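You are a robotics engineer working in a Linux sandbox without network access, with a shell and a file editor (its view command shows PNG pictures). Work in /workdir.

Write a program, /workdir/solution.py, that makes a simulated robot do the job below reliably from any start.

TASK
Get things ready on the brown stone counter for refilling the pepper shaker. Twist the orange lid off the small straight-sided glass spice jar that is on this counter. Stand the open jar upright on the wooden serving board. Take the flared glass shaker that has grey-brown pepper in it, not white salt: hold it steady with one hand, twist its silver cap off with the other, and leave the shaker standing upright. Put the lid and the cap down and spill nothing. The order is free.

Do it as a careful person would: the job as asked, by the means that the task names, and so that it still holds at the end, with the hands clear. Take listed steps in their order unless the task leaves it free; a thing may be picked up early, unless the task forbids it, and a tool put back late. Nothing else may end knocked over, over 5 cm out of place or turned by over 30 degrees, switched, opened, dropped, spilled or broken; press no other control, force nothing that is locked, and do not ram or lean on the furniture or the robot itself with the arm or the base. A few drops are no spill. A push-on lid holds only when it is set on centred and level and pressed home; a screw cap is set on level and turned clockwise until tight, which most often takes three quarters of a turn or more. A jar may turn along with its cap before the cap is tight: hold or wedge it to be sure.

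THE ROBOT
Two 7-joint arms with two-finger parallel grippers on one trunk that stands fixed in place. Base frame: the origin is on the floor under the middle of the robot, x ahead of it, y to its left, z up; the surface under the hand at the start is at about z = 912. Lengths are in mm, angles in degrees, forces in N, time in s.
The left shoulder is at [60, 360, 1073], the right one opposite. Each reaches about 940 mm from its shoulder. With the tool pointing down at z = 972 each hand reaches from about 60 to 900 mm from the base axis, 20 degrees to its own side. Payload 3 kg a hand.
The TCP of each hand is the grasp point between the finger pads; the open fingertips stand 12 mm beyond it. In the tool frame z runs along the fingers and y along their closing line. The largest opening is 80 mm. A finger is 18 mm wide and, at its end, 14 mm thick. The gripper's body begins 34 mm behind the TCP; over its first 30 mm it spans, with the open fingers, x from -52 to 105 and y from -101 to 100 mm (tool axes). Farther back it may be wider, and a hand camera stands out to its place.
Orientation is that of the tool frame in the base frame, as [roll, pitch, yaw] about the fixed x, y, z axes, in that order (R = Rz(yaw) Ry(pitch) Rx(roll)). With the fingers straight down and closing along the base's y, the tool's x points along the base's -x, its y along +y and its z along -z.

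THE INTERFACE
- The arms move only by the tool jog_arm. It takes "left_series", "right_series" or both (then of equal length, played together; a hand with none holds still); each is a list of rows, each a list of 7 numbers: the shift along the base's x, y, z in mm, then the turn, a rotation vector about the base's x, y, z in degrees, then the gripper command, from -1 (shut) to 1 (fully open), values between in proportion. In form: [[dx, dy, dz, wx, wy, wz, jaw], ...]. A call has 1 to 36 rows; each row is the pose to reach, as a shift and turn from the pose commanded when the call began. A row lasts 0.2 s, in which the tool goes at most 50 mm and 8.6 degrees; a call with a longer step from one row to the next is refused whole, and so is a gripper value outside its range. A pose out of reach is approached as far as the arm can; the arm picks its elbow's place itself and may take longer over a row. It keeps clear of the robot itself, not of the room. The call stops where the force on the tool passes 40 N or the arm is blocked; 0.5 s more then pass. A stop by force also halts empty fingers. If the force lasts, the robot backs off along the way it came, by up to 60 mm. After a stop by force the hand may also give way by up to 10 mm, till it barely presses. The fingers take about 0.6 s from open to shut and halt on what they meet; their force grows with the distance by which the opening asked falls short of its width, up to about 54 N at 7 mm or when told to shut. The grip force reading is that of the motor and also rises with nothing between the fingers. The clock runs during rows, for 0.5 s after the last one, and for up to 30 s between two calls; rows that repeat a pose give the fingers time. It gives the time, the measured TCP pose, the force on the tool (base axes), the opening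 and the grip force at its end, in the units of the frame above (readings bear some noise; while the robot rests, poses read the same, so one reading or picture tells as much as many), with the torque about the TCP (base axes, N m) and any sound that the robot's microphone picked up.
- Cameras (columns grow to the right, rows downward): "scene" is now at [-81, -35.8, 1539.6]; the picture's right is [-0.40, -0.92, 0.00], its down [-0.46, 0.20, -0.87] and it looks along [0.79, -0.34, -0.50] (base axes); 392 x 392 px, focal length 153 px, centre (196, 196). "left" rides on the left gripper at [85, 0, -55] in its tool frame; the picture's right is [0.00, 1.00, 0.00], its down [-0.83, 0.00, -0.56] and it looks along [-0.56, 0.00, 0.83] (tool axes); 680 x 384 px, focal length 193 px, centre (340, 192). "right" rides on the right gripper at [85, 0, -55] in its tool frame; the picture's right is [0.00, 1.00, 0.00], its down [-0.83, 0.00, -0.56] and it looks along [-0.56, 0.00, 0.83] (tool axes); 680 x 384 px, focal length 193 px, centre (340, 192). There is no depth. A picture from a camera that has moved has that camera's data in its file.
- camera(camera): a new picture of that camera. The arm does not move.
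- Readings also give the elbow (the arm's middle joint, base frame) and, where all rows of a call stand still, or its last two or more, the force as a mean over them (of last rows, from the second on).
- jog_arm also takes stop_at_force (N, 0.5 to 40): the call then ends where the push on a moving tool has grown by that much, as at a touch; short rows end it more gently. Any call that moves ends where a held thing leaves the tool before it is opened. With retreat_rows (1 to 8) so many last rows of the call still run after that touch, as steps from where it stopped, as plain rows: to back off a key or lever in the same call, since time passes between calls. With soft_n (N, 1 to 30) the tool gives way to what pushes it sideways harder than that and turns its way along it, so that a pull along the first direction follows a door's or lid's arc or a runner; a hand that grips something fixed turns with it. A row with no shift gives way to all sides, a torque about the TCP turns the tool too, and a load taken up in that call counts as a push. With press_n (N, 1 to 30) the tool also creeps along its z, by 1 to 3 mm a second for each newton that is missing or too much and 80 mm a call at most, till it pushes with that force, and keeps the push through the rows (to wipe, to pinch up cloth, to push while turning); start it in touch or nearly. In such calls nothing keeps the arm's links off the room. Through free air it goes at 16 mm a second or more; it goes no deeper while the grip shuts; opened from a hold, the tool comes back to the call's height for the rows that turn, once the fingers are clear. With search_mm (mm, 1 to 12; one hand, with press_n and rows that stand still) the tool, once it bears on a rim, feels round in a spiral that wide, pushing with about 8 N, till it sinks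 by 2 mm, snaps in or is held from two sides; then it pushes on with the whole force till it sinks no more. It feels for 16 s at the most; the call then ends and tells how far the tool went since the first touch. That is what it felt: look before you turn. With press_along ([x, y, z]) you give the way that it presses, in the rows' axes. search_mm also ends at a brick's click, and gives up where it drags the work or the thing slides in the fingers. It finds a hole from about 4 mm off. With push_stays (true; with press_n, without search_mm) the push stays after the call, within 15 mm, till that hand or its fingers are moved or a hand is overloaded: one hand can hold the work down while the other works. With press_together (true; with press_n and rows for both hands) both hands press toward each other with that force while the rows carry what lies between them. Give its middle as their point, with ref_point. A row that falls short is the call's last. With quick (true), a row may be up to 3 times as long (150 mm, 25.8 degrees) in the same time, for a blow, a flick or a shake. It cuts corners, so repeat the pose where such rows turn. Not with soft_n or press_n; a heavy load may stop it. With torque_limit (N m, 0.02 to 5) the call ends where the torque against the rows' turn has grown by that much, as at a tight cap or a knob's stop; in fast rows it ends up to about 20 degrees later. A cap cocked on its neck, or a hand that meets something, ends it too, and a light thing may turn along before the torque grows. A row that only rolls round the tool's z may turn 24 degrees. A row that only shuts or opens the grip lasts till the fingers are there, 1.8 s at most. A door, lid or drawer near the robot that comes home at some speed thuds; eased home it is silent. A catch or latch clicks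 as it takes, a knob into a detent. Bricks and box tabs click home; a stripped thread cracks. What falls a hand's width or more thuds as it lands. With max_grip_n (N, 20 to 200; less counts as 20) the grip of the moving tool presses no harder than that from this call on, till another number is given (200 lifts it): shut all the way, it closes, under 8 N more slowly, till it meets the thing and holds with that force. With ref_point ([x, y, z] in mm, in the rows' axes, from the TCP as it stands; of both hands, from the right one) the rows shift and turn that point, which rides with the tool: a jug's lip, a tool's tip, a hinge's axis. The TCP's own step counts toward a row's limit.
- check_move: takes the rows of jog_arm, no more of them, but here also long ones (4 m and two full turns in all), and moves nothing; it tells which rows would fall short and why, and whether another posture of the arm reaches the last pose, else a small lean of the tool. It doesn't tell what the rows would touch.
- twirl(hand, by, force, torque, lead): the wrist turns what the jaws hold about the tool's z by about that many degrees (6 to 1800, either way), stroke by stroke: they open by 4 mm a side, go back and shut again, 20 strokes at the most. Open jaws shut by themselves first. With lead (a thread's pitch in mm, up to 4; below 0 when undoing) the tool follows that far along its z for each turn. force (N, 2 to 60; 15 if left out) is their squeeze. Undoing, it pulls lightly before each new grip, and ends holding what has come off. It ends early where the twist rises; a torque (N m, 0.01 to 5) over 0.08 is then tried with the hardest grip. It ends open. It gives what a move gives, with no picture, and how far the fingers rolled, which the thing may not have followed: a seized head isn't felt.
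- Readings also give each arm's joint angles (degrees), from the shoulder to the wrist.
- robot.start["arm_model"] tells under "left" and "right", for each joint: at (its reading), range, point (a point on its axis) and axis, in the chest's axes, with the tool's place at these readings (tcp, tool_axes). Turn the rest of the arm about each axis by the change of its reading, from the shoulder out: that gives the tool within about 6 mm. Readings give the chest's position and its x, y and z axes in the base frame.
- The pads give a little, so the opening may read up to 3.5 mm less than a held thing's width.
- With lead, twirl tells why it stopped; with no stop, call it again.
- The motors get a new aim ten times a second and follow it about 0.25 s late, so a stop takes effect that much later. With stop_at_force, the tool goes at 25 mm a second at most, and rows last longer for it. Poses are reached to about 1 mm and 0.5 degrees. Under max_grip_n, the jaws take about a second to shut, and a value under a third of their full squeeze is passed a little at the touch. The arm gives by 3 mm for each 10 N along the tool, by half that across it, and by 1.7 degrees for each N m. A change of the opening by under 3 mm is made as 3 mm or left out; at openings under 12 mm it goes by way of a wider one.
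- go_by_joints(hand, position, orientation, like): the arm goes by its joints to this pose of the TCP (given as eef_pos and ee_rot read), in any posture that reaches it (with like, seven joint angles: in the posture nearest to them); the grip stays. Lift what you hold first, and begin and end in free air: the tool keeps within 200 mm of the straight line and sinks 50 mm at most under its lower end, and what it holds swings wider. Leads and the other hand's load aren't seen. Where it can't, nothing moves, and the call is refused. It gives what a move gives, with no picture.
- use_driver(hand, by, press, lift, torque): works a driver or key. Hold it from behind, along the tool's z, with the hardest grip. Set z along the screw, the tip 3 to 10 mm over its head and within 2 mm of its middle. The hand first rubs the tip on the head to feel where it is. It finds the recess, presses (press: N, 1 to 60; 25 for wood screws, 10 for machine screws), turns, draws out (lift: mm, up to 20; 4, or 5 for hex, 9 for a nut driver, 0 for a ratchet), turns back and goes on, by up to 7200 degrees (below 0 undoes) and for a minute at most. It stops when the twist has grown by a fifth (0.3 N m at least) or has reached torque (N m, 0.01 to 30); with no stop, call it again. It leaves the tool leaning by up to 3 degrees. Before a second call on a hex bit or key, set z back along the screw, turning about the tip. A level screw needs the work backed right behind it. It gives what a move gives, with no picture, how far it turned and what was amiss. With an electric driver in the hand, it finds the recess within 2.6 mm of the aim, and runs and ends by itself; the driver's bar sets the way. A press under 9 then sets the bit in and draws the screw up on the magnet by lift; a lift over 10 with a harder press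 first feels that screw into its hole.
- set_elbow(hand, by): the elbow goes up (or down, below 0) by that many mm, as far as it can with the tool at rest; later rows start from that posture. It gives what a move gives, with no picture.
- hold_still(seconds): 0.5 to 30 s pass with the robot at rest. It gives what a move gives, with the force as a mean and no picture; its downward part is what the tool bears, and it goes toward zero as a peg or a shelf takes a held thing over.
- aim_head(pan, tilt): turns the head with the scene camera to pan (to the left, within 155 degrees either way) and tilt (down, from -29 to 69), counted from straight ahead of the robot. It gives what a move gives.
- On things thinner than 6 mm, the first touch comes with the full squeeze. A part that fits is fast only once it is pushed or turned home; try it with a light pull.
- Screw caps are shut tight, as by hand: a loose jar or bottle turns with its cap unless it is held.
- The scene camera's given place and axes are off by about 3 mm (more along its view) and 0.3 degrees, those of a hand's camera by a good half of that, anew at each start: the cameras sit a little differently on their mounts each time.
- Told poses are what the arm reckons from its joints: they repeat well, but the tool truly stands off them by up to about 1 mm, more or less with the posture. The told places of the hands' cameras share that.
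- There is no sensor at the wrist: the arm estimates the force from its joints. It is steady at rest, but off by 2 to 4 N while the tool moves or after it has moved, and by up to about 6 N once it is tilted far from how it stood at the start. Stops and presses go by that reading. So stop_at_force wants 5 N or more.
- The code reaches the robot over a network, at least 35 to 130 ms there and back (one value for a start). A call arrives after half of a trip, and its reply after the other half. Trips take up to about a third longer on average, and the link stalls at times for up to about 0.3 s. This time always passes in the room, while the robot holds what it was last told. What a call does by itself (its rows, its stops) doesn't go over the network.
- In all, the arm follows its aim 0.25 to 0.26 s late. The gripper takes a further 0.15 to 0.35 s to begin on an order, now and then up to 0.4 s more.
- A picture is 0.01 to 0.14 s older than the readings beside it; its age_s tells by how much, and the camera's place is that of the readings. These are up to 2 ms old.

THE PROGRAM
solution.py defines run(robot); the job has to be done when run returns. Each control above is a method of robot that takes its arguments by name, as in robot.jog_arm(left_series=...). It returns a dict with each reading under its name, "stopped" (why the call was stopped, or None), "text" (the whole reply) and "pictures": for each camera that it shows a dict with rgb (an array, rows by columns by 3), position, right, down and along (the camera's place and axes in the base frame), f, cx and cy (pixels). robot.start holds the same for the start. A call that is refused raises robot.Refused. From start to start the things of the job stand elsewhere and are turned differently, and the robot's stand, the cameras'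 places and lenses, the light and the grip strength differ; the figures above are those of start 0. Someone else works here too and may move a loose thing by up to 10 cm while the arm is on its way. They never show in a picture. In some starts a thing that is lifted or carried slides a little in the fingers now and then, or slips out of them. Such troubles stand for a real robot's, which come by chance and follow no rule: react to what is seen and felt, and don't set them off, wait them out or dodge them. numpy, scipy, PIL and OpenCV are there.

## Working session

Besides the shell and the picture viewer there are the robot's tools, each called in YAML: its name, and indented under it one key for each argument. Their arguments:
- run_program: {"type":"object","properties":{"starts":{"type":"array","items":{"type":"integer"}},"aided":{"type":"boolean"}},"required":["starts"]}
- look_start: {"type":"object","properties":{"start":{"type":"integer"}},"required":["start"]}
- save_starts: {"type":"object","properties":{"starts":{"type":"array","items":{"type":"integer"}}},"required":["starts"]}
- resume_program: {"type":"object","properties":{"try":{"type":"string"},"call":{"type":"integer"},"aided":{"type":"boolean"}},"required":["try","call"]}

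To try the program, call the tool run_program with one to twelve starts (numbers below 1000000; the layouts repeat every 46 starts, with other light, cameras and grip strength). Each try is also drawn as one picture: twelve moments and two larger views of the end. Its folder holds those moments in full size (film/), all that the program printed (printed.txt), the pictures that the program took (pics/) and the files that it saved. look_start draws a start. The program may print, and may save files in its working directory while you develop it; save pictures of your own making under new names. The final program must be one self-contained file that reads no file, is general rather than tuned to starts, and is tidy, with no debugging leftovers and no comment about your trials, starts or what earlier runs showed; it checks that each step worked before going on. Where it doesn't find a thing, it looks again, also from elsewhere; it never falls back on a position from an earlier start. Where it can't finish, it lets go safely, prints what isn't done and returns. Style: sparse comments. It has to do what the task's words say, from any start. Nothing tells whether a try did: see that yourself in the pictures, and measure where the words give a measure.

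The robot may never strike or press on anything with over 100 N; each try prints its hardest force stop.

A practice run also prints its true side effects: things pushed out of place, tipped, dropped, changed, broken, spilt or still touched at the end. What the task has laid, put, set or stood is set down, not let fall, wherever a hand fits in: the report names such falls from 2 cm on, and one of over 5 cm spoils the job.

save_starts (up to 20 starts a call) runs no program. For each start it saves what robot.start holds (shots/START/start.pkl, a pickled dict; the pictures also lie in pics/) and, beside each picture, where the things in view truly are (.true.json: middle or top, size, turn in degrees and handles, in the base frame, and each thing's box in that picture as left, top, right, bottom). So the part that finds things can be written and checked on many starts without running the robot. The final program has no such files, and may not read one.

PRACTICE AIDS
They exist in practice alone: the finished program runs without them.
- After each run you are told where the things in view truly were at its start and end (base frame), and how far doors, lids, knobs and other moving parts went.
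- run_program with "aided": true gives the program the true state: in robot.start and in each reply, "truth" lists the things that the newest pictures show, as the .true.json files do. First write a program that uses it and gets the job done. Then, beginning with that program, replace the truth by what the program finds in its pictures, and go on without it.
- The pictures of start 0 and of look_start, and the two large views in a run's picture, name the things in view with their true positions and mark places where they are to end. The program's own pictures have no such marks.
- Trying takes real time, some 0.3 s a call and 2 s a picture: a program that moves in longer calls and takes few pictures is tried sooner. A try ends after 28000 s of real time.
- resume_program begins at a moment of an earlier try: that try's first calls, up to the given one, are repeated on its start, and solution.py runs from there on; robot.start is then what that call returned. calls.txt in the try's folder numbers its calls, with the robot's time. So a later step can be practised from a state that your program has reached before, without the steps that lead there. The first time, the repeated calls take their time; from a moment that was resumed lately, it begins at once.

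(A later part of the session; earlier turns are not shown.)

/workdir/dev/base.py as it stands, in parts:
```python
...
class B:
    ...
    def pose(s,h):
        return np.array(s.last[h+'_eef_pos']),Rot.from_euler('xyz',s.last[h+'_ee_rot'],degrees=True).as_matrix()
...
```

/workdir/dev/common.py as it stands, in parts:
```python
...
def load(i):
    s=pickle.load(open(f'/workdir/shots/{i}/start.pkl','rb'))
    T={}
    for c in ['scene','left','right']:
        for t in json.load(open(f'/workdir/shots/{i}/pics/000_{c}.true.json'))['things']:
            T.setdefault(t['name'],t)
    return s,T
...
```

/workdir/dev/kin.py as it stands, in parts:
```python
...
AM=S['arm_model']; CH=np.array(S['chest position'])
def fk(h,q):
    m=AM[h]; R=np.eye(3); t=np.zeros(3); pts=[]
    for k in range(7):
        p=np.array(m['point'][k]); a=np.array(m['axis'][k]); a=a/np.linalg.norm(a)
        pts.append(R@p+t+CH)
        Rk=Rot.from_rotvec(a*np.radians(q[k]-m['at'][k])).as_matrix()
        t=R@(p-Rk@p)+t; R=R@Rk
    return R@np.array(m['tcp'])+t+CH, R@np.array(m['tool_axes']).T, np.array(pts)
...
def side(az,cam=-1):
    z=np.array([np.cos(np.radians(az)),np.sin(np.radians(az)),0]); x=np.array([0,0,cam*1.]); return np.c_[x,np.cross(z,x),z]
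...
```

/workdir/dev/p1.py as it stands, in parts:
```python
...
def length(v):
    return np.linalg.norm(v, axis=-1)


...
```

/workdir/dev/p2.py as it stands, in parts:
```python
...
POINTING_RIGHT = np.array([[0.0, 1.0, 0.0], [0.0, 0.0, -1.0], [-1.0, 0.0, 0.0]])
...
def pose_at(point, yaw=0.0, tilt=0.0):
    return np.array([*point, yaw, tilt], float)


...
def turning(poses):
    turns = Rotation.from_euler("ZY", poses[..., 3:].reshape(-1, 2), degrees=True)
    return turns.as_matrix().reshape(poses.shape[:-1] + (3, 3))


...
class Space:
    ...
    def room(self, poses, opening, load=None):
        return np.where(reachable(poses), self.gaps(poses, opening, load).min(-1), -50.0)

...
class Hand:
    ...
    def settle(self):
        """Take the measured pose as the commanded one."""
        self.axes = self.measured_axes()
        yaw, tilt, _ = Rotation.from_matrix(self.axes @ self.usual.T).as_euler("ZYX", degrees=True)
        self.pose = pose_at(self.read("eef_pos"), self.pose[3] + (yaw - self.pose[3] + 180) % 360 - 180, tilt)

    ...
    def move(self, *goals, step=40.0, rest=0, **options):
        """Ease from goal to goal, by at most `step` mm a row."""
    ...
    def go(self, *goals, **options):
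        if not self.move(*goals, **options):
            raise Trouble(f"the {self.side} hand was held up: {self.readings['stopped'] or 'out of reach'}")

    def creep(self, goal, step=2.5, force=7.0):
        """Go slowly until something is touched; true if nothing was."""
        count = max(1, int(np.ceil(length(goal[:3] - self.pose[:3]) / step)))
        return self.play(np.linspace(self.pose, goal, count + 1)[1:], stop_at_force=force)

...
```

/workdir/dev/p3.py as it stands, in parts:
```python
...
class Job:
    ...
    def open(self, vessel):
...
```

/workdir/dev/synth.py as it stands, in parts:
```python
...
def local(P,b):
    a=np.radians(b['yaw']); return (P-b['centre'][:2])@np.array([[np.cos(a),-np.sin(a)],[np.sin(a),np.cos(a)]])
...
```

```bash
cd /workdir/dev; python - <<'E'
from synth import *
for i in range(46):
    s,T=load(i); off=room(T); b=T['wooden serving board']; out=[]
    for y in (-140,-170,-200,-230,-260):
        p=np.array([365,y])+off; L=abs(local(p,b))-[145,81]; d=length(np.maximum(L,0))
        out.append('%4.0f/%3.0f/%3.0f'%(d,length(p-T['spice jar']['centre'][:2]),length(p-T['pepper shaker']['centre'][:2])))
    v=np.array([[float(x) for x in o.split('/')] for o in out])
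    if v[:,0].min()<110 or v[:,1:].min()<95: print(i,off,*out)
E
cat > scan2.py <<'E'
from kin import *
np.set_printoptions(precision=0,suppress=True,linewidth=200)
rg=np.array(AM['left']['range'])
def ik2(p,R,q0):
    def f(q):
        pp,RR,pts=fk('left',q); m=np.minimum(q-rg[:,0],rg[:,1]-q)
        return np.r_[pp-p,200*Rot.from_matrix(RR@R.T).as_rotvec(),0.05*np.maximum(30-m,0),0.03*max(20-pts[3][0],0)]
    r=least_squares(f,np.clip(q0,rg[:,0]+1,rg[:,1]-1),bounds=(rg[:,0],rg[:,1]),max_nfev=80)
    return r.x,np.linalg.norm(r.fun[:6])
for x in(290,365,515):
 for y in(-160,-210,-260):
  o=[]
  for az in(-15,-20,-25,-30,-35,-40):
    q,e=ik2(np.array([x,y,940.]),side(az),np.array([105,30,-35,125,-120,60,-190.])); m=np.minimum(q-rg[:,0],rg[:,1]-q)
    o.append('%d: %2.0f(q%d)%s'%(az,m.min(),m.argmin()+1,'' if e<1 else '!'))
  print(x,y,*o,q)
E
python scan2.py
```

```text
1 [  0. -50.]  244/188/ 73  245/165/ 72  245/146/ 82  246/131/100  246/122/123
3 [100.  -0.]  148/110/512  124/108/484  100/114/456   75/128/429   52/146/402
4 [100.   0.]  181/ 56/160  182/ 44/131  183/ 51/101  184/ 70/ 72  185/ 96/ 44
5 [100.   0.]  170/ 85/180  170/ 56/151  172/ 27/121  174/ 10/ 91  175/ 36/ 61
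6 [50.  0.]  179/ 28/132  180/ 33/104  181/ 56/ 77  182/ 84/ 54  183/113/ 40
9 [100.   0.]  190/ 98/235  191/ 87/205  192/ 86/176  193/ 95/147  194/111/118
10 [100.  -0.]  113/ 80/254  115/110/224  120/140/194  126/170/164  132/200/135
11 [50.  0.]  103/ 59/413  110/ 32/383  118/ 21/354  126/ 40/324  134/ 68/294
12 [  0. -50.]  127/138/336  113/109/306   99/ 79/276   84/ 49/246   70/ 21/216
13 [0. 0.]  244/225/ 57  245/212/ 62  246/202/ 79  247/196/102  248/195/127
14 [0. 0.]  203/131/361  194/102/331  186/ 74/301  178/ 48/272  170/ 32/242
15 [50.  0.]  125/ 66/285  128/ 38/256  132/ 16/228  135/ 31/199  139/ 58/172
16 [50.  0.]  189/ 94/ 33  190/123/ 23  191/153/ 42  192/183/ 70  193/213/ 98
17 [100.   0.]  175/159/393  176/129/367  177/ 99/341  178/ 69/316  179/ 39/291
19 [50.  0.]  205/ 71/333  205/ 97/303  206/124/273  206/152/243  207/181/213
21 [50.  0.]  181/117/219  173/ 88/189  168/ 59/160  165/ 32/131  161/ 18/103
23 [0. 0.]  195/112/299  195/ 84/269  196/ 59/239  196/ 41/209  197/ 41/179
24 [0. 0.]  244/ 54/169  245/ 84/140  246/114/110  247/144/ 81  248/173/ 52
25 [0. 0.]  241/ 23/324  240/ 16/299  241/ 42/275  242/ 71/253  243/101/232
27 [0. 0.]  184/ 88/104  184/115/ 90  185/143/ 85  185/171/ 90  186/200/104
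28 [ 50. -50.]  195/188/356  195/161/326  196/136/296  196/112/266  197/ 93/236
29 [50.  0.]  200/ 96/199  201/ 90/169  202/ 94/140  203/106/110  204/124/ 81
30 [0. 0.]  206/ 70/342  207/ 71/315  208/ 83/288  209/103/262  210/127/237
31 [0. 0.]  244/ 34/222  242/ 37/199  243/ 58/178  244/ 84/160  244/113/146
32 [50.  0.]  212/111/331  213/ 81/301  214/ 52/271  215/ 24/242  216/ 17/213
33 [50.  0.]   91/ 92/183   70/ 63/153   59/ 35/123   58/ 18/ 93   58/ 35/ 63
34 [50.  0.]   57/304/468   50/279/442   42/256/416   49/233/391   69/213/367
35 [0. 0.]   18/171/467   11/188/441   18/207/415   25/229/390   32/252/366
36 [50.  0.]   56/ 95/401   28/125/374    0/155/349    9/185/323   20/215/299
38 [100. -50.]  191/174/282  190/144/253  189/114/224  188/ 84/195  186/ 55/167
41 [ 50. -50.]  175/141/342  174/120/315  172/104/287  170/ 94/260  169/ 94/234
42 [100. -50.]  244/ 42/338  245/ 14/308  245/ 21/278  246/ 50/249  246/ 80/219
45 [100. -50.]  241/ 69/239  242/ 98/217  243/128/197  244/157/180  245/187/167
290 -160 -15:  8(q7) -20: 11(q7) -25: 14(q7) -30: 17(q7) -35: 21(q7) -40: 25(q7) [ 121.   22.  -42.  141. -136.   64. -184.]
290 -210 -15:  4(q7) -20:  7(q7) -25: 10(q7) -30: 14(q7) -35: 18(q7) -40: 22(q7) [ 116.   27.  -38.  132. -133.   61. -187.]
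290 -260 -15:  0(q7) -20:  3(q7) -25:  6(q7) -30: 10(q7) -35: 15(q7) -40: 19(q7) [ 113.   32.  -35.  123. -130.   57. -190.]
365 -160 -15: 11(q7) -20: 16(q7) -25: 20(q7) -30: 24(q7) -35: 27(q5) -40: 20(q5) [ 119.   30.  -50.  136. -144.   58. -175.]
365 -210 -15:  7(q7) -20: 11(q7) -25: 16(q7) -30: 21(q7) -35: 26(q7) -40: 24(q5) [ 115.   34.  -46.  127. -140.   54. -178.]
365 -260 -15:  2(q7) -20:  7(q7) -25: 12(q7) -30: 17(q7) -35: 23(q7) -40: 28(q5) [ 112.   39.  -44.  117. -136.   49. -181.]
515 -160 -15: 25(q7) -20: 30(q7) -25: 30(q5) -30: 23(q5) -35: 15(q5) -40:  8(q5) [ 113.   56.  -63.  118. -156.   46. -147.]
515 -210 -15: 18(q7) -20: 26(q7) -25: 30(q7) -30: 28(q5) -35: 20(q5) -40: 12(q5) [ 112.   62.  -63.  108. -152.   39. -147.]
515 -260 -15:  8(q7) -20: 18(q7) -25: 30(q7) -30: 30(q7) -35: 27(q5) -40: 18(q5) [ 111.   70.  -66.   97. -146.   30. -147.]
```

```bash
cd /workdir/dev; cat > e_edge.py <<'E'

LOG=open('log.txt','w')
np.set_printoptions(precision=0, suppress=True, linewidth=200)
def log(*a): print(*a,file=LOG,flush=True)
STD = ('clock', 'left_', 'right_', 'chest', 'head pan', 'left joints allow', 'right joints allow')
def run(robot):
    job=Job(robot); R=job.right; L=job.left; r=job.readings
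    def st(h,tag): log(tag,np.array(r[h+'_eef_pos']),'q',np.array(r[h+'_joint angles']),'elbow',np.array(r[h+'_elbow']),'F',np.array(r[h+'_wrist_force']),[l[:150] for l in r['text'].split('\n') if not l.startswith(STD)] or '')
    def rot(az): return Rotation.from_matrix(turning(pose_at((0,0,0),az+90))@POINTING_RIGHT).as_euler('xyz',degrees=True).tolist()
    R.go(pose_at((R.pose[0],R.pose[1],1230)),pose_at((400,-450,1230)))
    for P in [(330,-60,1150),(330,-20,1200),(380,0,1200)]:
        try:
            r.update(robot.go_by_joints(hand='left',position=list(P),orientation=rot(-28),like=[115,25,-45,138,-136,62,-186])); break
        except robot.Refused as e: log('refused',P,e)
    L.settle(); st('left','joints'); robot.camera(camera='scene')
    for p in [(260,-130,1080),(250,-140,1000),(250,-140,945),(290,-160,942)]:
        ok=L.move(pose_at(p,62),rest=1); st('left',ok)
        if not ok: break
        robot.camera(camera='left')
    robot.camera(camera='scene')
    if ok:
        log(L.creep(pose_at((360,-195,942),62),4,7)); st('left','in'); robot.camera(camera='left'); robot.camera(camera='scene')
        R.go(pose_at((400,-300,1200)),pose_at((360,-195,1030),-20)); st('right',-20)
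        for y in (20,60,100,140,60,-20):
            R.go(pose_at((360,-195,1030),y)); st('right',y)
            if y in (60,140): robot.camera(camera='right'); robot.camera(camera='scene')
        log(L.creep(pose_at((385,-208,942),62),1.5,7)); st('left','deeper')
        L.move(pose_at((260,-140,945),62)); st('left','back')
    R.go(pose_at((400,-300,1150)))
    for y in (0,-50,0,50,90,130,90,50,0):
        R.go(pose_at((600,-350,1120),y)); st('right',y)
    r.update(robot.set_elbow(hand='right',by=200)); st('right','up')
    R.go(pose_at((600,-350,1120),120)); st('right',120)
    r.update(robot.set_elbow(hand='right',by=200)); st('right','up')
    R.go(pose_at((600,-350,1080),120)); st('right',120)
E
cat p1.py p2.py p3.py e_edge.py > ../solution.py
```

```text
(no output)
```

run_program:
  starts: [0]
  aided: true

```text
start 0: the program ran to its end; ended at 78 s after 44 calls; force stops 0; side effects: none; picture: runs/017_start0/film.png
truly, at the start (base frame, mm): spice jar middle [490.0, -143.0, 962.0], turned -30.0 degrees; wooden serving board middle [691.0, -285.0, 922.0], turned -88.0 degrees; pepper shaker middle [551.0, -270.0, 961.0], turned -70.0 degrees; stone counter spray trigger middle [481.0, -578.0, 1123.0], turned to -0.0 degrees (shut 0.0, open 24.0); stone counter spray bottle middle [440.0, -583.0, 1034.0], turned -172.0 degrees; pepper shaker cap middle [551.0, -270.0, 1007.0], turned -70.0 degrees; lid middle [490.0, -143.0, 1006.0], turned -30.0 degrees; kettle whistle cap middle [700.0, 77.0, 1045.0], turned to -0.0 degrees (shut 0.0, open 70.0); salt shaker cap middle [669.0, -367.0, 1027.0], turned -90.0 degrees; kettle lid middle [700.0, 200.0, 1062.0], turned -90.0 degrees; salt shaker middle [669.0, -367.0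, 981.0], turned -90.0 degrees; stovetop kettle middle [700.0, 182.0, 1050.0], turned -90.0 degrees; blue sponge middle [279.0, -697.0, 991.0]; right front knob middle [877.0, 51.0, 1127.0], turned to 0.0 degrees (shut 0.0, open 300.0); blue sponge middle [259.0, -708.0, 961.0]; tealight middle [659.0, -241.0, 943.0], turned -20.0 degrees
truly, at the end (base frame, mm): spice jar middle [490.0, -143.0, 962.0], turned -30.0 degrees; wooden serving board middle [691.0, -285.0, 922.0], turned -88.0 degrees; pepper shaker middle [551.0, -270.0, 961.0], turned -70.0 degrees; salt shaker cap middle [669.0, -367.0, 1027.0], turned -90.0 degrees; pepper shaker cap middle [551.0, -270.0, 1007.0], turned -70.0 degrees; salt shaker middle [669.0, -367.0, 981.0], turned -90.0 degrees; tealight middle [659.0, -241.0, 943.0], turned -20.0 degrees; glass tealight holder middle [659.0, -241.0, 945.0], turned -90.0 degrees; black serving spoon middle [805.0, -311.0, 1098.0], turned -169.0 degrees; cream silicone spatula middle [812.0, -260.0, 1075.0], turned -147.0 degrees; tealight middle [717.0, -210.0, 944.0], turned -90.0 degrees; glass tealight holder middle [717.0, -210.0, 945.0], turned -90.0 degrees; lid middle [490.0, -143.0, 1006.0], turned -30.0 degrees; dark brown spatula middle [831.0, -239.0, 1074.0], turned -99.0 degrees; utensil crock middle [866.0, -285.0, 1005.0], turned -132.0 degrees; stone counter spray bottle middle [440.0, -583.0, 1034.0], turned -172.0 degrees
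truly, parts that move: stone counter spray trigger turns from 0 (shut) to 24 (open) degrees: -0 at the start, -0 to -0 on the way, -0 at the end; kettle whistle cap turns from 0 (shut) to 70 (open) degrees: -0 at the start, -0 to -0 on the way, -0 at the end; right front knob turns from 0 (shut) to 300 (open) degrees: 0 at the start, 0 to 0 on the way, 0 at the end; top counter drawer slides from 0 (shut) to 420 (open) mm: 0 at the start, 0 to 0 on the way, 0 at the end
```

```bash
cd /workdir/runs/017_start0; cat log.txt; ls pics | grep png
```

```text
joints [ 330.  -59. 1150.] q [  30.  -29.   34.  151. -125.   40. -208.] elbow [ -45.  367. 1382.] F [ 2.  2. -0.] 
True [ 260. -131. 1080.] q [  17.  -16.   65.  146. -113.   57. -209.] elbow [ -12.  304. 1387.] F [ 1.  2. -1.] 
True [ 250. -141. 1000.] q [  28.   12.   59.  146. -123.   83. -208.] elbow [ 121.  249. 1374.] F [ 1.  2. -0.] 
True [ 250. -141.  945.] q [  34.   24.   52.  145. -129.   94. -207.] elbow [ 171.  208. 1340.] F [2. 1. 1.] 
True [ 290. -160.  942.] q [  33.   27.   48.  141. -134.   90. -208.] elbow [ 188.  205. 1331.] F [ 1.  2. -0.] 
True
in [ 361. -196.  942.] q [  42.   28.   32.  130. -138.   80. -207.] elbow [ 187.  189. 1321.] F [ 1.  3. -1.] 
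-20 [ 360. -195. 1030.] q [  8. -37.  20. 158.  14.  58.  37.] elbow [ -70. -350. 1372.] F [ 1. -0.  1.] 
20 [ 360. -195. 1030.] q [ 16. -35.  12. 158.   9.  57.   2.] elbow [ -57. -376. 1377.] F [-0. -0.  1.] 
60 [ 360. -195. 1030.] q [ 24. -35.   4. 158.   3.  57. -34.] elbow [ -44. -401. 1380.] F [-0.  0.  0.] 
100 [ 360. -195. 1030.] q [ 32. -34.  -4. 158.  -2.  57. -69.] elbow [ -31. -424. 1380.] F [-1.  1.  1.] 
140 [ 360. -195. 1030.] q [  40.  -35.  -12.  158.   -8.   57. -105.] elbow [ -18. -447. 1378.] F [-0. -0.  0.] 
60 [ 360. -195. 1030.] q [ 24. -35.   4. 158.   3.  57. -34.] elbow [ -44. -400. 1380.] F [-1. -0.  1.] 
-20 [ 360. -195. 1030.] q [  8. -36.  20. 158.  14.  58.  37.] elbow [ -69. -350. 1373.] F [ 0. -0.  0.] 
False
deeper [ 384. -208.  943.] q [  45.   28.   27.  126. -139.   76. -208.] elbow [ 187.  183. 1316.] F [ 1.  3. -1.] ["stopped in row 19 (left hand): the force on the tool changed by as much as was asked; the commanded pose now lies on the row's line, as far along as t"]
back [ 261. -140.  944.] q [  52.   19.   33.  144. -126.   87. -202.] elbow [ 128.  202. 1350.] F [ 3.  2. -1.] 
0 [ 600. -350. 1120.] q [  2.  -3.  -1. 115.  -0.  68.   1.] elbow [ 125. -359. 1393.] F [-0. -1.  1.] 
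-50 [ 600. -350. 1120.] q [  1.  -3.   0. 115.   0.  68.  51.] elbow [ 125. -359. 1393.] F [-0. -1.  0.] 
0 [ 600. -350. 1120.] q [  2.  -3.  -1. 115.  -0.  68.   1.] elbow [ 125. -359. 1393.] F [0. 0. 0.] 
50 [ 600. -351. 1120.] q [  3.  -3.  -2. 115.  -0.  68. -49.] elbow [ 125. -359. 1393.] F [-0.  1.  0.] 
90 [ 600. -350. 1120.] q [  4.  -3.  -2. 115.  -0.  68. -89.] elbow [ 125. -359. 1393.] F [0. 0. 1.] 
130 [ 600. -351. 1120.] q [   4.   -3.   -3.  115.   -0.   68. -129.] elbow [ 125. -360. 1393.] F [-1. -0. -0.] 
90 [ 600. -350. 1120.] q [  4.  -3.  -2. 115.  -0.  68. -89.] elbow [ 125. -359. 1393.] F [-0.  1.  0.] 
50 [ 600. -351. 1120.] q [  3.  -3.  -2. 115.  -0.  68. -49.] elbow [ 125. -359. 1393.] F [1. 1. 0.] 
0 [ 600. -350. 1120.] q [  2.  -3.  -0. 115.  -0.  68.   1.] elbow [ 125. -359. 1393.] F [0. 0. 2.] 
up [ 600. -350. 1120.] q [  2.  -3.  -0. 115.  -0.  68.   1.] elbow [ 125. -359. 1393.] F [0. 0. 2.] ['right hand out of reach, approached as far as the arm can: row 1']
120 [ 600. -350. 1120.] q [   4.   -3.   -3.  115.   -0.   68. -119.] elbow [ 125. -360. 1393.] F [-0.  0.  0.] 
up [ 600. -350. 1120.] q [   4.   -3.   -3.  115.   -0.   68. -119.] elbow [ 125. -360. 1393.] F [-0.  0.  0.] ['right hand out of reach, approached as far as the arm can: row 1']
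120 [ 600. -350. 1080.] q [   4.   -2.   -3.  119.   -0.   62. -119.] elbow [ 133. -359. 1391.] F [ 1. -1.  2.] 
000_left.png
000_right.png
000_scene.png
004_scene.png
006_left.png
008_left.png
011_left.png
013_left.png
014_scene.png
016_left.png
017_scene.png
022_right.png
023_scene.png
026_right.png
027_scene.png
029_right.png
030_scene.png
```

```bash
cd /workdir/dev; ls; wc -l p1.py p2.py p3.py p4.py e_edge.py; cat p1.py
```

```text
base.py
c1.py
c2.py
c3.py
common.py
crop.py
e_edge.py
e_slip.py
h1.py
kin.py
lay.py
laymap.py
m1.png
m2.png
m3.png
mont.py
mp.py
o1.png
o1.py
p1.py
p2.py
p3.py
p4.py
s1.py
s2.py
scan.py
scan2.py
scenes.py
slides.py
synth.py
t1.py
tb.py
tp.py
tp2.py
tv.py
tv2.py
tv3.py
tv4.py
tv5.py
v1.py
  310 p1.py
  198 p2.py
  300 p3.py
   55 p4.py
   35 e_edge.py
  898 total
"""Open the spice jar and the pepper shaker.

The right hand's camera maps the counter by stereo. Each vessel is lifted into the left hand, which
holds it while the right hand unscrews its top and lays that down; then the right hand stands it up.
"""
from dataclasses import dataclass

import cv2
import numpy as np
from scipy import ndimage
from scipy.spatial.transform import Rotation

COUNTER = 912.0
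BOARD = COUNTER + 20
CELL = 5.0
ORIGIN = np.array([150.0, -950.0, COUNTER])
SHAPE = (180, 230, 100)
GRID = ORIGIN[:2] + CELL * np.moveaxis(np.indices(SHAPE[:2]), 0, -1)
UP = np.array([0.0, 0.0, 1.0])


@dataclass(frozen=True)
class Vessel:
    """Sizes in mm; a grip is a height above the foot and the width there."""
    name: str
    cover: str
    radius: float
    height: float
    cover_height: float
    cover_width: float
    shut_grip: tuple
    open_grip: tuple
    foot_grip: tuple


JAR = Vessel("spice jar", "lid", 21.5, 103.0, 18.0, 38.0, (75.0, 42.0), (75.0, 42.0), (27.0, 42.0))
SHAKER = Vessel("pepper shaker", "cap", 28.5, 102.4, 15.0, 40.5, (98.0, 40.5), (92.0, 33.3), (27.0, 55.4))


class Trouble(Exception):
    pass


def at_height(xy, z):
    xy = np.asarray(xy, float)[..., :2]
    return np.concatenate([xy, np.broadcast_to(z, xy.shape[:-1])[..., None]], -1)


def ring(radius, count):
    angles = np.arange(count) * 2 * np.pi / count
    return radius * np.stack([np.cos(angles), np.sin(angles), 0 * angles], -1)


def length(v):
    return np.linalg.norm(v, axis=-1)


def blur(image, sigma):
    return cv2.GaussianBlur(image.astype(np.float32), (0, 0), sigma)


# Pictures

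def unblocked():
    """Pixels of a hand camera that the open gripper leaves free."""
    mask = np.ones((384, 680), np.uint8)
    mask[332:] = 0
    finger = np.array([(222, 234), (276, 234), (276, 298), (228, 340), (116, 340)])
    cv2.fillPoly(mask, [finger, finger * [-1, 1] + [680, 0]], 0)
    return mask


UNBLOCKED = unblocked()


@dataclass
class View:
    image: np.ndarray
    position: np.ndarray
    axes: np.ndarray
    lens: np.ndarray

    @classmethod
    def of(cls, picture, shift=0.0):
        u, _, vt = np.linalg.svd([picture[k] for k in ("right", "down", "along")])
        lens = [[picture["f"], 0, picture["cx"] - 0.5], [0, picture["f"], picture["cy"] - 0.5], [0, 0, 1]]
        return cls(np.asarray(picture["rgb"], np.uint8), np.add(picture["position"], shift), u @ vt, np.array(lens))

    def project(self, points):
        q = (points - self.position) @ (self.lens @ self.axes).T
        return q[..., :2] / np.maximum(q[..., 2:], 1e-3), q[..., 2]

    def rays(self, pixels):
        return at_height(pixels, 1.0) @ np.linalg.inv(self.lens @ self.axes).T

    def colours(self, points):
        """Colours at a 2D array of points; NaN where the picture doesn't show them."""
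        pixels = np.clip(self.project(points)[0], -9, 999).astype(np.float32)
        rgb = cv2.remap(self.image.astype(np.float32), pixels, None, cv2.INTER_LINEAR, borderMode=cv2.BORDER_REPLICATE)
        rgb[cv2.remap(UNBLOCKED, pixels, None, cv2.INTER_NEAREST) == 0] = np.nan
        return rgb


def crossing(origins, directions):
    """The point nearest to all of these lines."""
    across = [np.eye(3) - np.outer(d, d) / (d @ d) for d in directions]
    return np.linalg.solve(sum(across), sum(m @ o for m, o in zip(across, origins)))


def mount_error(view, tcp, axes):
    """How far the camera sits from its told place (tool axes), by the corners of the open finger pads."""
    grey = blur(view.image.mean(2), 0.8)
    tried = np.mgrid[218:246:0.125, 260:284:0.125].reshape(2, -1).T
    corners, rays = [], []
    for side in (-1, 1):
        def brightness(q):
            return ndimage.map_coordinates(grey, [q[..., 1] - 0.5, 339.5 + side * (340 - q[..., 0])], order=1)

        score = 0
        for edge in np.array([(11.6, -26.5), (11.2, 20.2)]):
            line = tried[:, None] + np.linspace(0.15, 0.9, 12)[:, None] * edge
            step = 1.2 * np.array([abs(edge[1]), -edge[0] * np.sign(edge[1])]) / length(edge)
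            score = score + np.sqrt(np.maximum((brightness(line - step) - brightness(line + step)).mean(1), 0))
        u, v = tried[score.argmax()]
        corners.append(tcp + axes @ [11.1, 47.0 * side, -7.1])
        rays.append(view.rays([339.5 + side * (340 - u), v - 0.5]))
    error = axes.T @ (crossing(corners, rays) - view.position)
    return error if length(error) < 9 else np.zeros(3)


def depth_view(a, b, span=112):
    """Depths from two pictures taken side by side."""
    if (b.position - a.position) @ a.axes[0] < 0:
        a, b = b, a
    base = b.position - a.position
    down = np.cross(a.axes[2], base)
    axes = np.array([v / length(v) for v in (base, down, np.cross(base, down))])
    images, masks = [], []
    for view in (a, b):
        warp = a.lens @ axes @ np.linalg.inv(view.lens @ view.axes)
        image = cv2.warpPerspective(view.image, warp, (680, 384), borderMode=cv2.BORDER_REPLICATE)
        images.append(cv2.copyMakeBorder(image, 0, 0, span, 0, cv2.BORDER_CONSTANT))
        masks.append(cv2.warpPerspective(UNBLOCKED, warp, (680, 384), flags=cv2.INTER_NEAREST) > 0)
    matcher = cv2.StereoSGBM_create(0, span, 5, P1=600, P2=2400, disp12MaxDiff=1, uniquenessRatio=10,
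                                    speckleWindowSize=40, speckleRange=1, mode=cv2.STEREO_SGBM_MODE_SGBM_3WAY)
    shift = matcher.compute(*images)[:, span:] / 16
    rows, columns = np.indices(shift.shape)
    partner = np.round(columns - shift).astype(int)
    good = (shift > 1) & (partner >= 0) & masks[0] & masks[1][rows, partner.clip(0, 679)]
    return View(np.where(good, a.lens[0, 0] * length(base) / np.maximum(shift, 1), np.nan), a.position, axes, a.lens)


def cloud(sweeps):
    """Points above the floor on which several picture pairs agree."""
    depths = [depth_view(a, b) for sweep in sweeps for a, b in zip(sweep, sweep[1:])]
    pixels = np.moveaxis(np.indices((680, 384)), 0, -1)[::2, ::2]
    points = np.concatenate([(d.position + d.rays(pixels) * d.image.T[::2, ::2, None]).reshape(-1, 3) for d in depths])
    low = ORIGIN - [0, 0, 12]
    points = points[((points > low) & (points < low + CELL * (np.array(SHAPE) - 1))).all(1)]
    points = points[np.unique(np.ravel_multi_index(((points - low) // 3).astype(int).T, (500,) * 3), return_index=True)[1]]
    agree, beyond = np.zeros((2, len(points)))
    for d in depths:
        uv, z = d.project(points)
        seen = np.flatnonzero(((uv > 0) & (uv < [679, 383])).all(1))
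        u, v = np.round(uv[seen]).astype(int).T
        gap = (d.image[v, u] - z[seen]) / (4 + z[seen] ** 2 / 25000)
        agree[seen] += abs(gap) < 1
        beyond[seen] += gap > 1
    return points[(agree >= 2) & (agree > 0.6 * beyond)]


def cell_of(points):
    index = np.round((points - ORIGIN[:points.shape[-1]]) / CELL).astype(int)
    return tuple(index[..., k].clip(0, SHAPE[k] - 1) for k in range(points.shape[-1]))


def height_map(points):
    heights = np.zeros(SHAPE[:2])
    np.maximum.at(heights, cell_of(points[:, :2]), points[:, 2])
    return heights


def consensus(views, points):
    """The median of what the pictures show at these points."""
    stack = np.sort([view.colours(points) for view in views], 0)
    count = np.isfinite(stack).sum(0, keepdims=True)
    return np.nan_to_num(np.take_along_axis(stack, np.maximum(count - 1, 0) // 2, 0)[0])


def square(half, step):
    count = round(half / step)
    return step * np.moveaxis(np.indices((2 * count + 1,) * 2) - count, 0, -1)


def best_match(feature, models, step):
    """Offset from the middle and correlation of the best of the models."""
    scores = np.max([cv2.matchTemplate(feature, m.astype(np.float32), cv2.TM_CCOEFF_NORMED) for m in models], 0)
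    best = np.array(np.unravel_index(scores.argmax(), scores.shape))
    return at_height(step * (best - len(scores) // 2), 0.0), float(scores.max())


def orangeness(rgb, stone):
    """How orange a colour is, with the stone's colour taking out the camera's cast."""
    r, g, b = np.moveaxis(rgb / stone + 0.1, -1, 0)
    return (r + g - 2 * b) / (r + g + b)


def largest(mask):
    labels, count = ndimage.label(mask)
    return labels == 1 + np.bincount(labels.ravel())[1:].argmax() if count else mask


def inset(mask):
    return CELL * (ndimage.distance_transform_edt(mask) - 0.5)


class Scene:
    """What stands on the counter, from sweeps of pictures."""

    def __init__(self, sweeps):
        self.views = [view for sweep in sweeps for view in sweep]
        self.heights = heights = ndimage.grey_opening(height_map(cloud(sweeps)), 2)
        level = ndimage.binary_closing((heights > 0) & (heights < COUNTER + 16))
        low, high = self.plan(COUNTER), self.plan(BOARD)
        self.colour = np.median(low[level & (abs(GRID[..., 1] + 300) < 250)], 0)
        tone = blur(low / self.colour, 0.7)
        self.stone = largest(ndimage.binary_opening(level & ((tone > 0.45) & (tone < 1.7)).all(2), iterations=3))

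        def wood(rgb):
            r, g, b = np.moveaxis(rgb / self.colour + 0.05, -1, 0)
            return r > 1.45 * b

        raised = ndimage.binary_closing(abs(heights - BOARD - 8) < 24, iterations=2)
        self.board = largest(ndimage.binary_opening(wood(low) & wood(high) & raised))
        self.corner = self.inner_corner()

    def plan(self, z):
        fine = consensus(self.views, at_height(cv2.resize(GRID, None, fx=2, fy=2), z))
        return cv2.resize(fine, SHAPE[1::-1], interpolation=cv2.INTER_AREA)

    def inner_corner(self):
        """Where the counter's front edge meets its wing on the right."""
        covered = ndimage.binary_opening(self.heights > 0, iterations=2)
        ahead = self.stone.any(0) & (GRID[0, :, 1] > -450)
        front = np.median(GRID[covered.argmax(0), 0, 0][ahead])
        wing = covered[abs(GRID[:, 0, 0] - front + 35) < 15] & (GRID[0, :, 1] < -300)
        return np.array([front, np.median([GRID[0, row, 1].max(initial=-950) for row in wing])])

    def uprights(self):
        """Tops of the slim things that stand about as tall as a jar."""
        heights = self.heights
        peak = ndimage.median_filter(heights, 5)
        around = length(square(50, CELL))
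        drop = peak - ndimage.percentile_filter(heights, 65, footprint=abs(around - 46) < 4)
        labels, count = ndimage.label((abs(peak - COUNTER - 108) < 26) & (drop > 45))
        tops = []
        for k in range(1, count + 1):
            top = (labels == k) & (peak > peak[labels == k].max() - 10)
            if top.sum() >= 12:
                tops.append(at_height(GRID[top].mean(0), np.median(peak[top])))
        return tops

    def identify(self, top):
        """Which vessel the upright thing is, if any, and how round its top looks."""
        def cost(view):
            sight = top + np.linspace(0.15, 1, 60)[:, None] * (view.position - top)
            hidden = (tall[cell_of(sight[:, :2])] > sight[:, 2]).any()
            return length(view.position - top) + 300 * hidden + 999 * np.isnan(view.colours(top[None, None])).any()

        tall = ndimage.maximum_filter(self.heights, 7)
        near = sorted(self.views, key=cost)[:11]
        grey = np.log(consensus(near, top + at_height(square(38, 1), 0.0)).mean(2) + 10)
        roundness = best_match(blur(grey, 1), [blur(length(square(28, 1)) < 20, 1.5)], 1)[1]
        cover, filling = (np.median(consensus(near, (top - down * UP + ring(8, 12))[None])[0], 0) for down in (0, 78))
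        if orangeness(cover, self.colour) > 0.3:
            return JAR, roundness
        peppery = 0.8 < (filling / self.colour).mean() < 2.0
        return SHAKER if peppery and roundness > 0.55 else None, roundness

    def find(self, vessel):
        """The middle of the shut vessel's top, or None."""
        found = []
        for top in self.uprights():
            top[2] = (BOARD if top[2] > BOARD + 96 else COUNTER) + vessel.height
            kind, roundness = self.identify(top)
            if kind is vessel:
                found.append((roundness, tuple(top)))
        return np.array(max(found)[1]) if found else None


def locate(view, vessel, guess, stone, reach=14):
    """The middle of a lid's or cap's top on the level of the guess, and how well it matches."""
    step, half = 0.4, 42 if vessel is JAR else 12.4
    rgb = view.colours(guess + at_height(square(half + reach, step), 0.0))
    hidden = np.isnan(rgb[..., 0])
    if hidden[len(rgb) // 2, len(rgb) // 2]:
        return guess, 0.0
    rgb = rgb[tuple(ndimage.distance_transform_edt(hidden, return_distances=False, return_indices=True))]
    spots = square(half, step)
    if vessel is JAR:
        feature = np.maximum(rgb / stone @ [1, 1, -2], 0)
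        sight = view.position - guess
        shares = [depth / (sight[2] + depth) for depth in np.linspace(1, 17.5, 7)]
        models = [np.max([((19 * (1 - s) - length(spots - s * sight[:2])) / step + 0.5).clip(0, 1) for s in shares], 0)]
    else:
        feature = -np.log(rgb.mean(2) + 10)
        holes = [[(0, 0), *ring(8.7, 72)[first::12, :2]] for first in range(12)]
        models = [sum(length(spots - hole) < 1.3 for hole in pattern) for pattern in holes]
    offset, score = best_match(blur(feature, 1.5) - blur(feature, 6), [blur(m, 2) - blur(m, 6) for m in models], step)
    return guess + offset, score
```

```bash
cd /workdir/dev; cat p2.py
```

```text
# Planning. A pose is x, y, z, yaw, tilt; the last two count from the hand's usual orientation.

POINTING_DOWN = np.diag([-1.0, 1.0, -1.0])
POINTING_RIGHT = np.array([[0.0, 1.0, 0.0], [0.0, 0.0, -1.0], [-1.0, 0.0, 0.0]])
RIGHT_SHOULDER = np.array([60.0, -360.0, 1073.0])
CABINET_BOTTOM = COUNTER + 475
MARGIN = 28.0


def pose_at(point, yaw=0.0, tilt=0.0):
    return np.array([*point, yaw, tilt], float)


def raised(poses, by):
    return poses + np.multiply.outer(by, [0, 0, 1, 0, 0])


def between(a, b, count):
    return a[..., None, :] + (b - a)[..., None, :] * (np.arange(count)[:, None] + 0.5) / count


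def turning(poses):
    turns = Rotation.from_euler("ZY", poses[..., 3:].reshape(-1, 2), degrees=True)
    return turns.as_matrix().reshape(poses.shape[:-1] + (3, 3))


def hand_balls(opening):
    """The gripper, its camera and the wrist as balls (x, y, z, radius) in tool axes."""
    balls = [(0, y, z, 23) for y in range(-84, 85, 21) for z in (-55, -92)]
    balls += [(-38, 0, -64, 21), (95, 0, -66, 23), (60, 0, -84, 12), (0, -70, -138, 27)]
    balls += [(0, 0, z, 46) for z in (-150, -185, -220, -250)]
    balls += [(0, side * (opening / 2 + out), z, r)
              for side in (-1, 1) for out, z, r in ((7, 3, 10), (10, -12, 11), (15, -27, 14))]
    return np.array(balls, float)


def vessel_balls(vessel, grip):
    """A carried vessel as balls about the TCP, in base axes."""
    foot = [(x, y, 9 - grip, 10) for x, y, _ in ring(vessel.radius - 9, 6)]
    return np.array(foot + [(0, 0, z - grip, vessel.radius) for z in (30, 55)])


def placed(balls, poses, usual):
    return poses[..., None, :3] + balls[:, :3] @ np.swapaxes(turning(poses) @ usual, -1, -2)


def forearm(poses):
    """Middles of 52 mm balls along the right forearm, with the elbow up."""
    along = turning(poses) @ -UP
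    flange = poses[..., :3] - 207 * along
    back = at_height(RIGHT_SHOULDER - flange, 0.0)
    back /= length(back)[..., None]
    offset = back - along * (back * along).sum(-1, keepdims=True)
    wrist = flange + 88 * offset / length(offset)[..., None]
    side = np.cross(back, UP)
    return np.stack([wrist + far * (back + 0.1 * UP) + out * side for far in (0, 70, 140) for out in (0, 70)], -2)


def reachable(poses):
    """Whether the right arm takes these poses well inside its joints' ranges."""
    out = poses[..., :3] - RIGHT_SHOULDER
    twist = poses[..., 3] - np.degrees(np.arctan2(out[..., 1], out[..., 0]))
    wrist = forearm(poses)[..., 0, :] - RIGHT_SHOULDER
    return (twist > -88) & (twist < 170) & (length(out[..., :2]) > 240) & (length(wrist) < 685)


class Space:
    """Distances to whatever stands on the counter or hangs above it."""

    def __init__(self, heights, corner):
        levels = COUNTER + CELL * np.arange(SHAPE[2])
        x, y = np.moveaxis(GRID - corner, -1, 0)
        cabinets = (x > 348) | (x - y > 392) | (y < -335) | (np.hypot(x - 305, y + 55) < 48)
        flat = np.array([cv2.distanceTransform(
            np.uint8((heights <= max(z, COUNTER + 16)) & ~(cabinets & (z >= CABINET_BOTTOM))), cv2.DIST_L2, 0)
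            for z in levels]).clip(0, 20) ** 2
        squares = flat.copy()
        for k in range(1, 18):
            np.minimum(squares[k:], flat[:-k] + k * k, out=squares[k:])
            np.minimum(squares[:-k], flat[k:] + k * k, out=squares[:-k])
        self.distance = np.moveaxis(CELL * np.sqrt(squares), 0, -1)

    def at(self, points):
        return self.distance[cell_of(points)]

    def gaps(self, poses, opening, load=None):
        """Free room round each ball of the right arm and its load."""
        balls = hand_balls(opening)
        gaps = [self.at(placed(balls, poses, POINTING_DOWN)) - balls[:, 3], self.at(forearm(poses)) - 52]
        if load is not None:
            gaps.append(self.at(poses[..., None, :3] + load[:, :3]) - load[:, 3])
        return np.concatenate(gaps, -1)

    def room(self, poses, opening, load=None):
        return np.where(reachable(poses), self.gaps(poses, opening, load).min(-1), -50.0)

    def route(self, start, goal, opening, load=None, low=-np.inf):
        """Poses to pass on the way to the goal. Heights under `low` are avoided; a load stays upright."""
        def toll(poses):
            tight = (np.maximum(MARGIN - self.gaps(poses, opening, load), 0) ** 3).sum(-1) / 300
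            return 1 + tight + np.maximum(low - poses[..., 2], 0) / 30 + 500 * ~reachable(poses)

        def candidates(via, scale):
            noise = random.normal(0, scale, (300, 5)) * (random.random((300, 5)) < 0.7)
            poses = via + noise * [70, 70, 60, 25, 6 * (load is None)]
            poses[:, 2] = poses[:, 2].clip(min(start[2], goal[2]), max(SURVEY_HEIGHT, start[2]))
            return np.array([via, *poses[(toll(poses) * random.random(300) ** 0.5).argsort()[:round(10 + 14 * scale)]]])

        def cheapest(layers):
            paths, costs = start[None, None], np.zeros(1)
            for layer in layers:
                ends = paths[:, None, -1]
                spans = length((layer - ends) * [1, 1, 1, 1.5, 3])
                costs = costs[:, None] + spans * (toll(between(ends, layer, 9)).mean(-1) + spans / 3000)
                paths, costs = np.concatenate([paths[costs.argmin(0)], layer[:, None]], 1), costs.min(0)
            return paths[0]

        if toll(between(start, goal, 40)).mean() < 1.05:
            return [goal]
        random = np.random.default_rng(0)
        ends = self.room(np.array([start, goal]), opening, load).min()
        for wanted in (18, 14, 11, 8, 6):
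            path = np.linspace(start, goal, 6)
            for scale in (1.5, 1, 0.6, 0.35, 0.2, 0.1):
                path = cheapest([candidates(via, scale) for via in path[1:-1]] + [goal[None]])
            if self.room(between(path[:-1], path[1:], 40), opening, load).min() >= min(wanted, ends - 5):
                return list(path[1:])
        raise Trouble("there is no clear way for the hand")


# Moving

SURVEY_HEIGHT = COUNTER + 318


class Hand:
    def __init__(self, robot, side, usual, readings):
        self.robot, self.side, self.usual, self.readings = robot, side, usual, readings
        self.opening = 80.0
        self.pose = np.zeros(5)
        self.settle()

    def read(self, name):
        return np.array(self.readings[f"{self.side}_{name}"], float)

    def measured_axes(self):
        return Rotation.from_euler("xyz", self.read("ee_rot"), degrees=True).as_matrix()

    def settle(self):
        """Take the measured pose as the commanded one."""
        self.axes = self.measured_axes()
        yaw, tilt, _ = Rotation.from_matrix(self.axes @ self.usual.T).as_euler("ZYX", degrees=True)
        self.pose = pose_at(self.read("eef_pos"), self.pose[3] + (yaw - self.pose[3] + 180) % 360 - 180, tilt)

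    def play(self, poses, **options):
        """Run through poses, one a row; false if the hand was stopped or fell short."""
        while len(poses):
            count = min(36, 1 + int((abs(poses[1:, 3] - self.pose[3]) < 165).cumprod().sum()))
            part, poses = poses[:count], poses[count:]
            axes = turning(part) @ self.usual
            turns = Rotation.from_matrix(axes @ self.axes.T).as_rotvec(degrees=True)
            rows = np.c_[part[:, :3] - self.pose[:3], turns, np.full(count, self.opening / 40 - 1)]
            self.readings.update(self.robot.jog_arm(**{f"{self.side}_series": rows.tolist()}, **options))
            self.pose, self.axes = part[-1].copy(), axes[-1]
            short = (length(self.read("eef_pos") - self.pose[:3]) > 9
                     or Rotation.from_matrix(self.measured_axes() @ self.axes.T).magnitude() > 0.1)
            if self.readings["stopped"] or short:
                self.settle()
                return False
        return True

    def move(self, *goals, step=40.0, rest=0, **options):
        """Ease from goal to goal, by at most `step` mm a row."""
        rows, here = [], self.pose
        for goal in goals:
            count = int(np.ceil(1.5 * max(length(goal[:3] - here[:3]) / step, length(goal[3:] - here[3:]) / 7.5, 0.1)))
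            t = np.arange(1, count + 1)[:, None] / count
            rows += list(here + (goal - here) * t * t * (3 - 2 * t))
            here = goal
        return self.play(np.array(rows + rest * [here]), **options)

    def go(self, *goals, **options):
        if not self.move(*goals, **options):
            raise Trouble(f"the {self.side} hand was held up: {self.readings['stopped'] or 'out of reach'}")

    def creep(self, goal, step=2.5, force=7.0):
        """Go slowly until something is touched; true if nothing was."""
        count = max(1, int(np.ceil(length(goal[:3] - self.pose[:3]) / step)))
        return self.play(np.linspace(self.pose, goal, count + 1)[1:], stop_at_force=force)

    def grip(self, opening):
        self.opening = opening
        self.play(np.array([self.pose] * 3))

    def holds(self, width, slack=3.0):
        return self.opening == 0 and abs(self.read("width") - width) < slack
```

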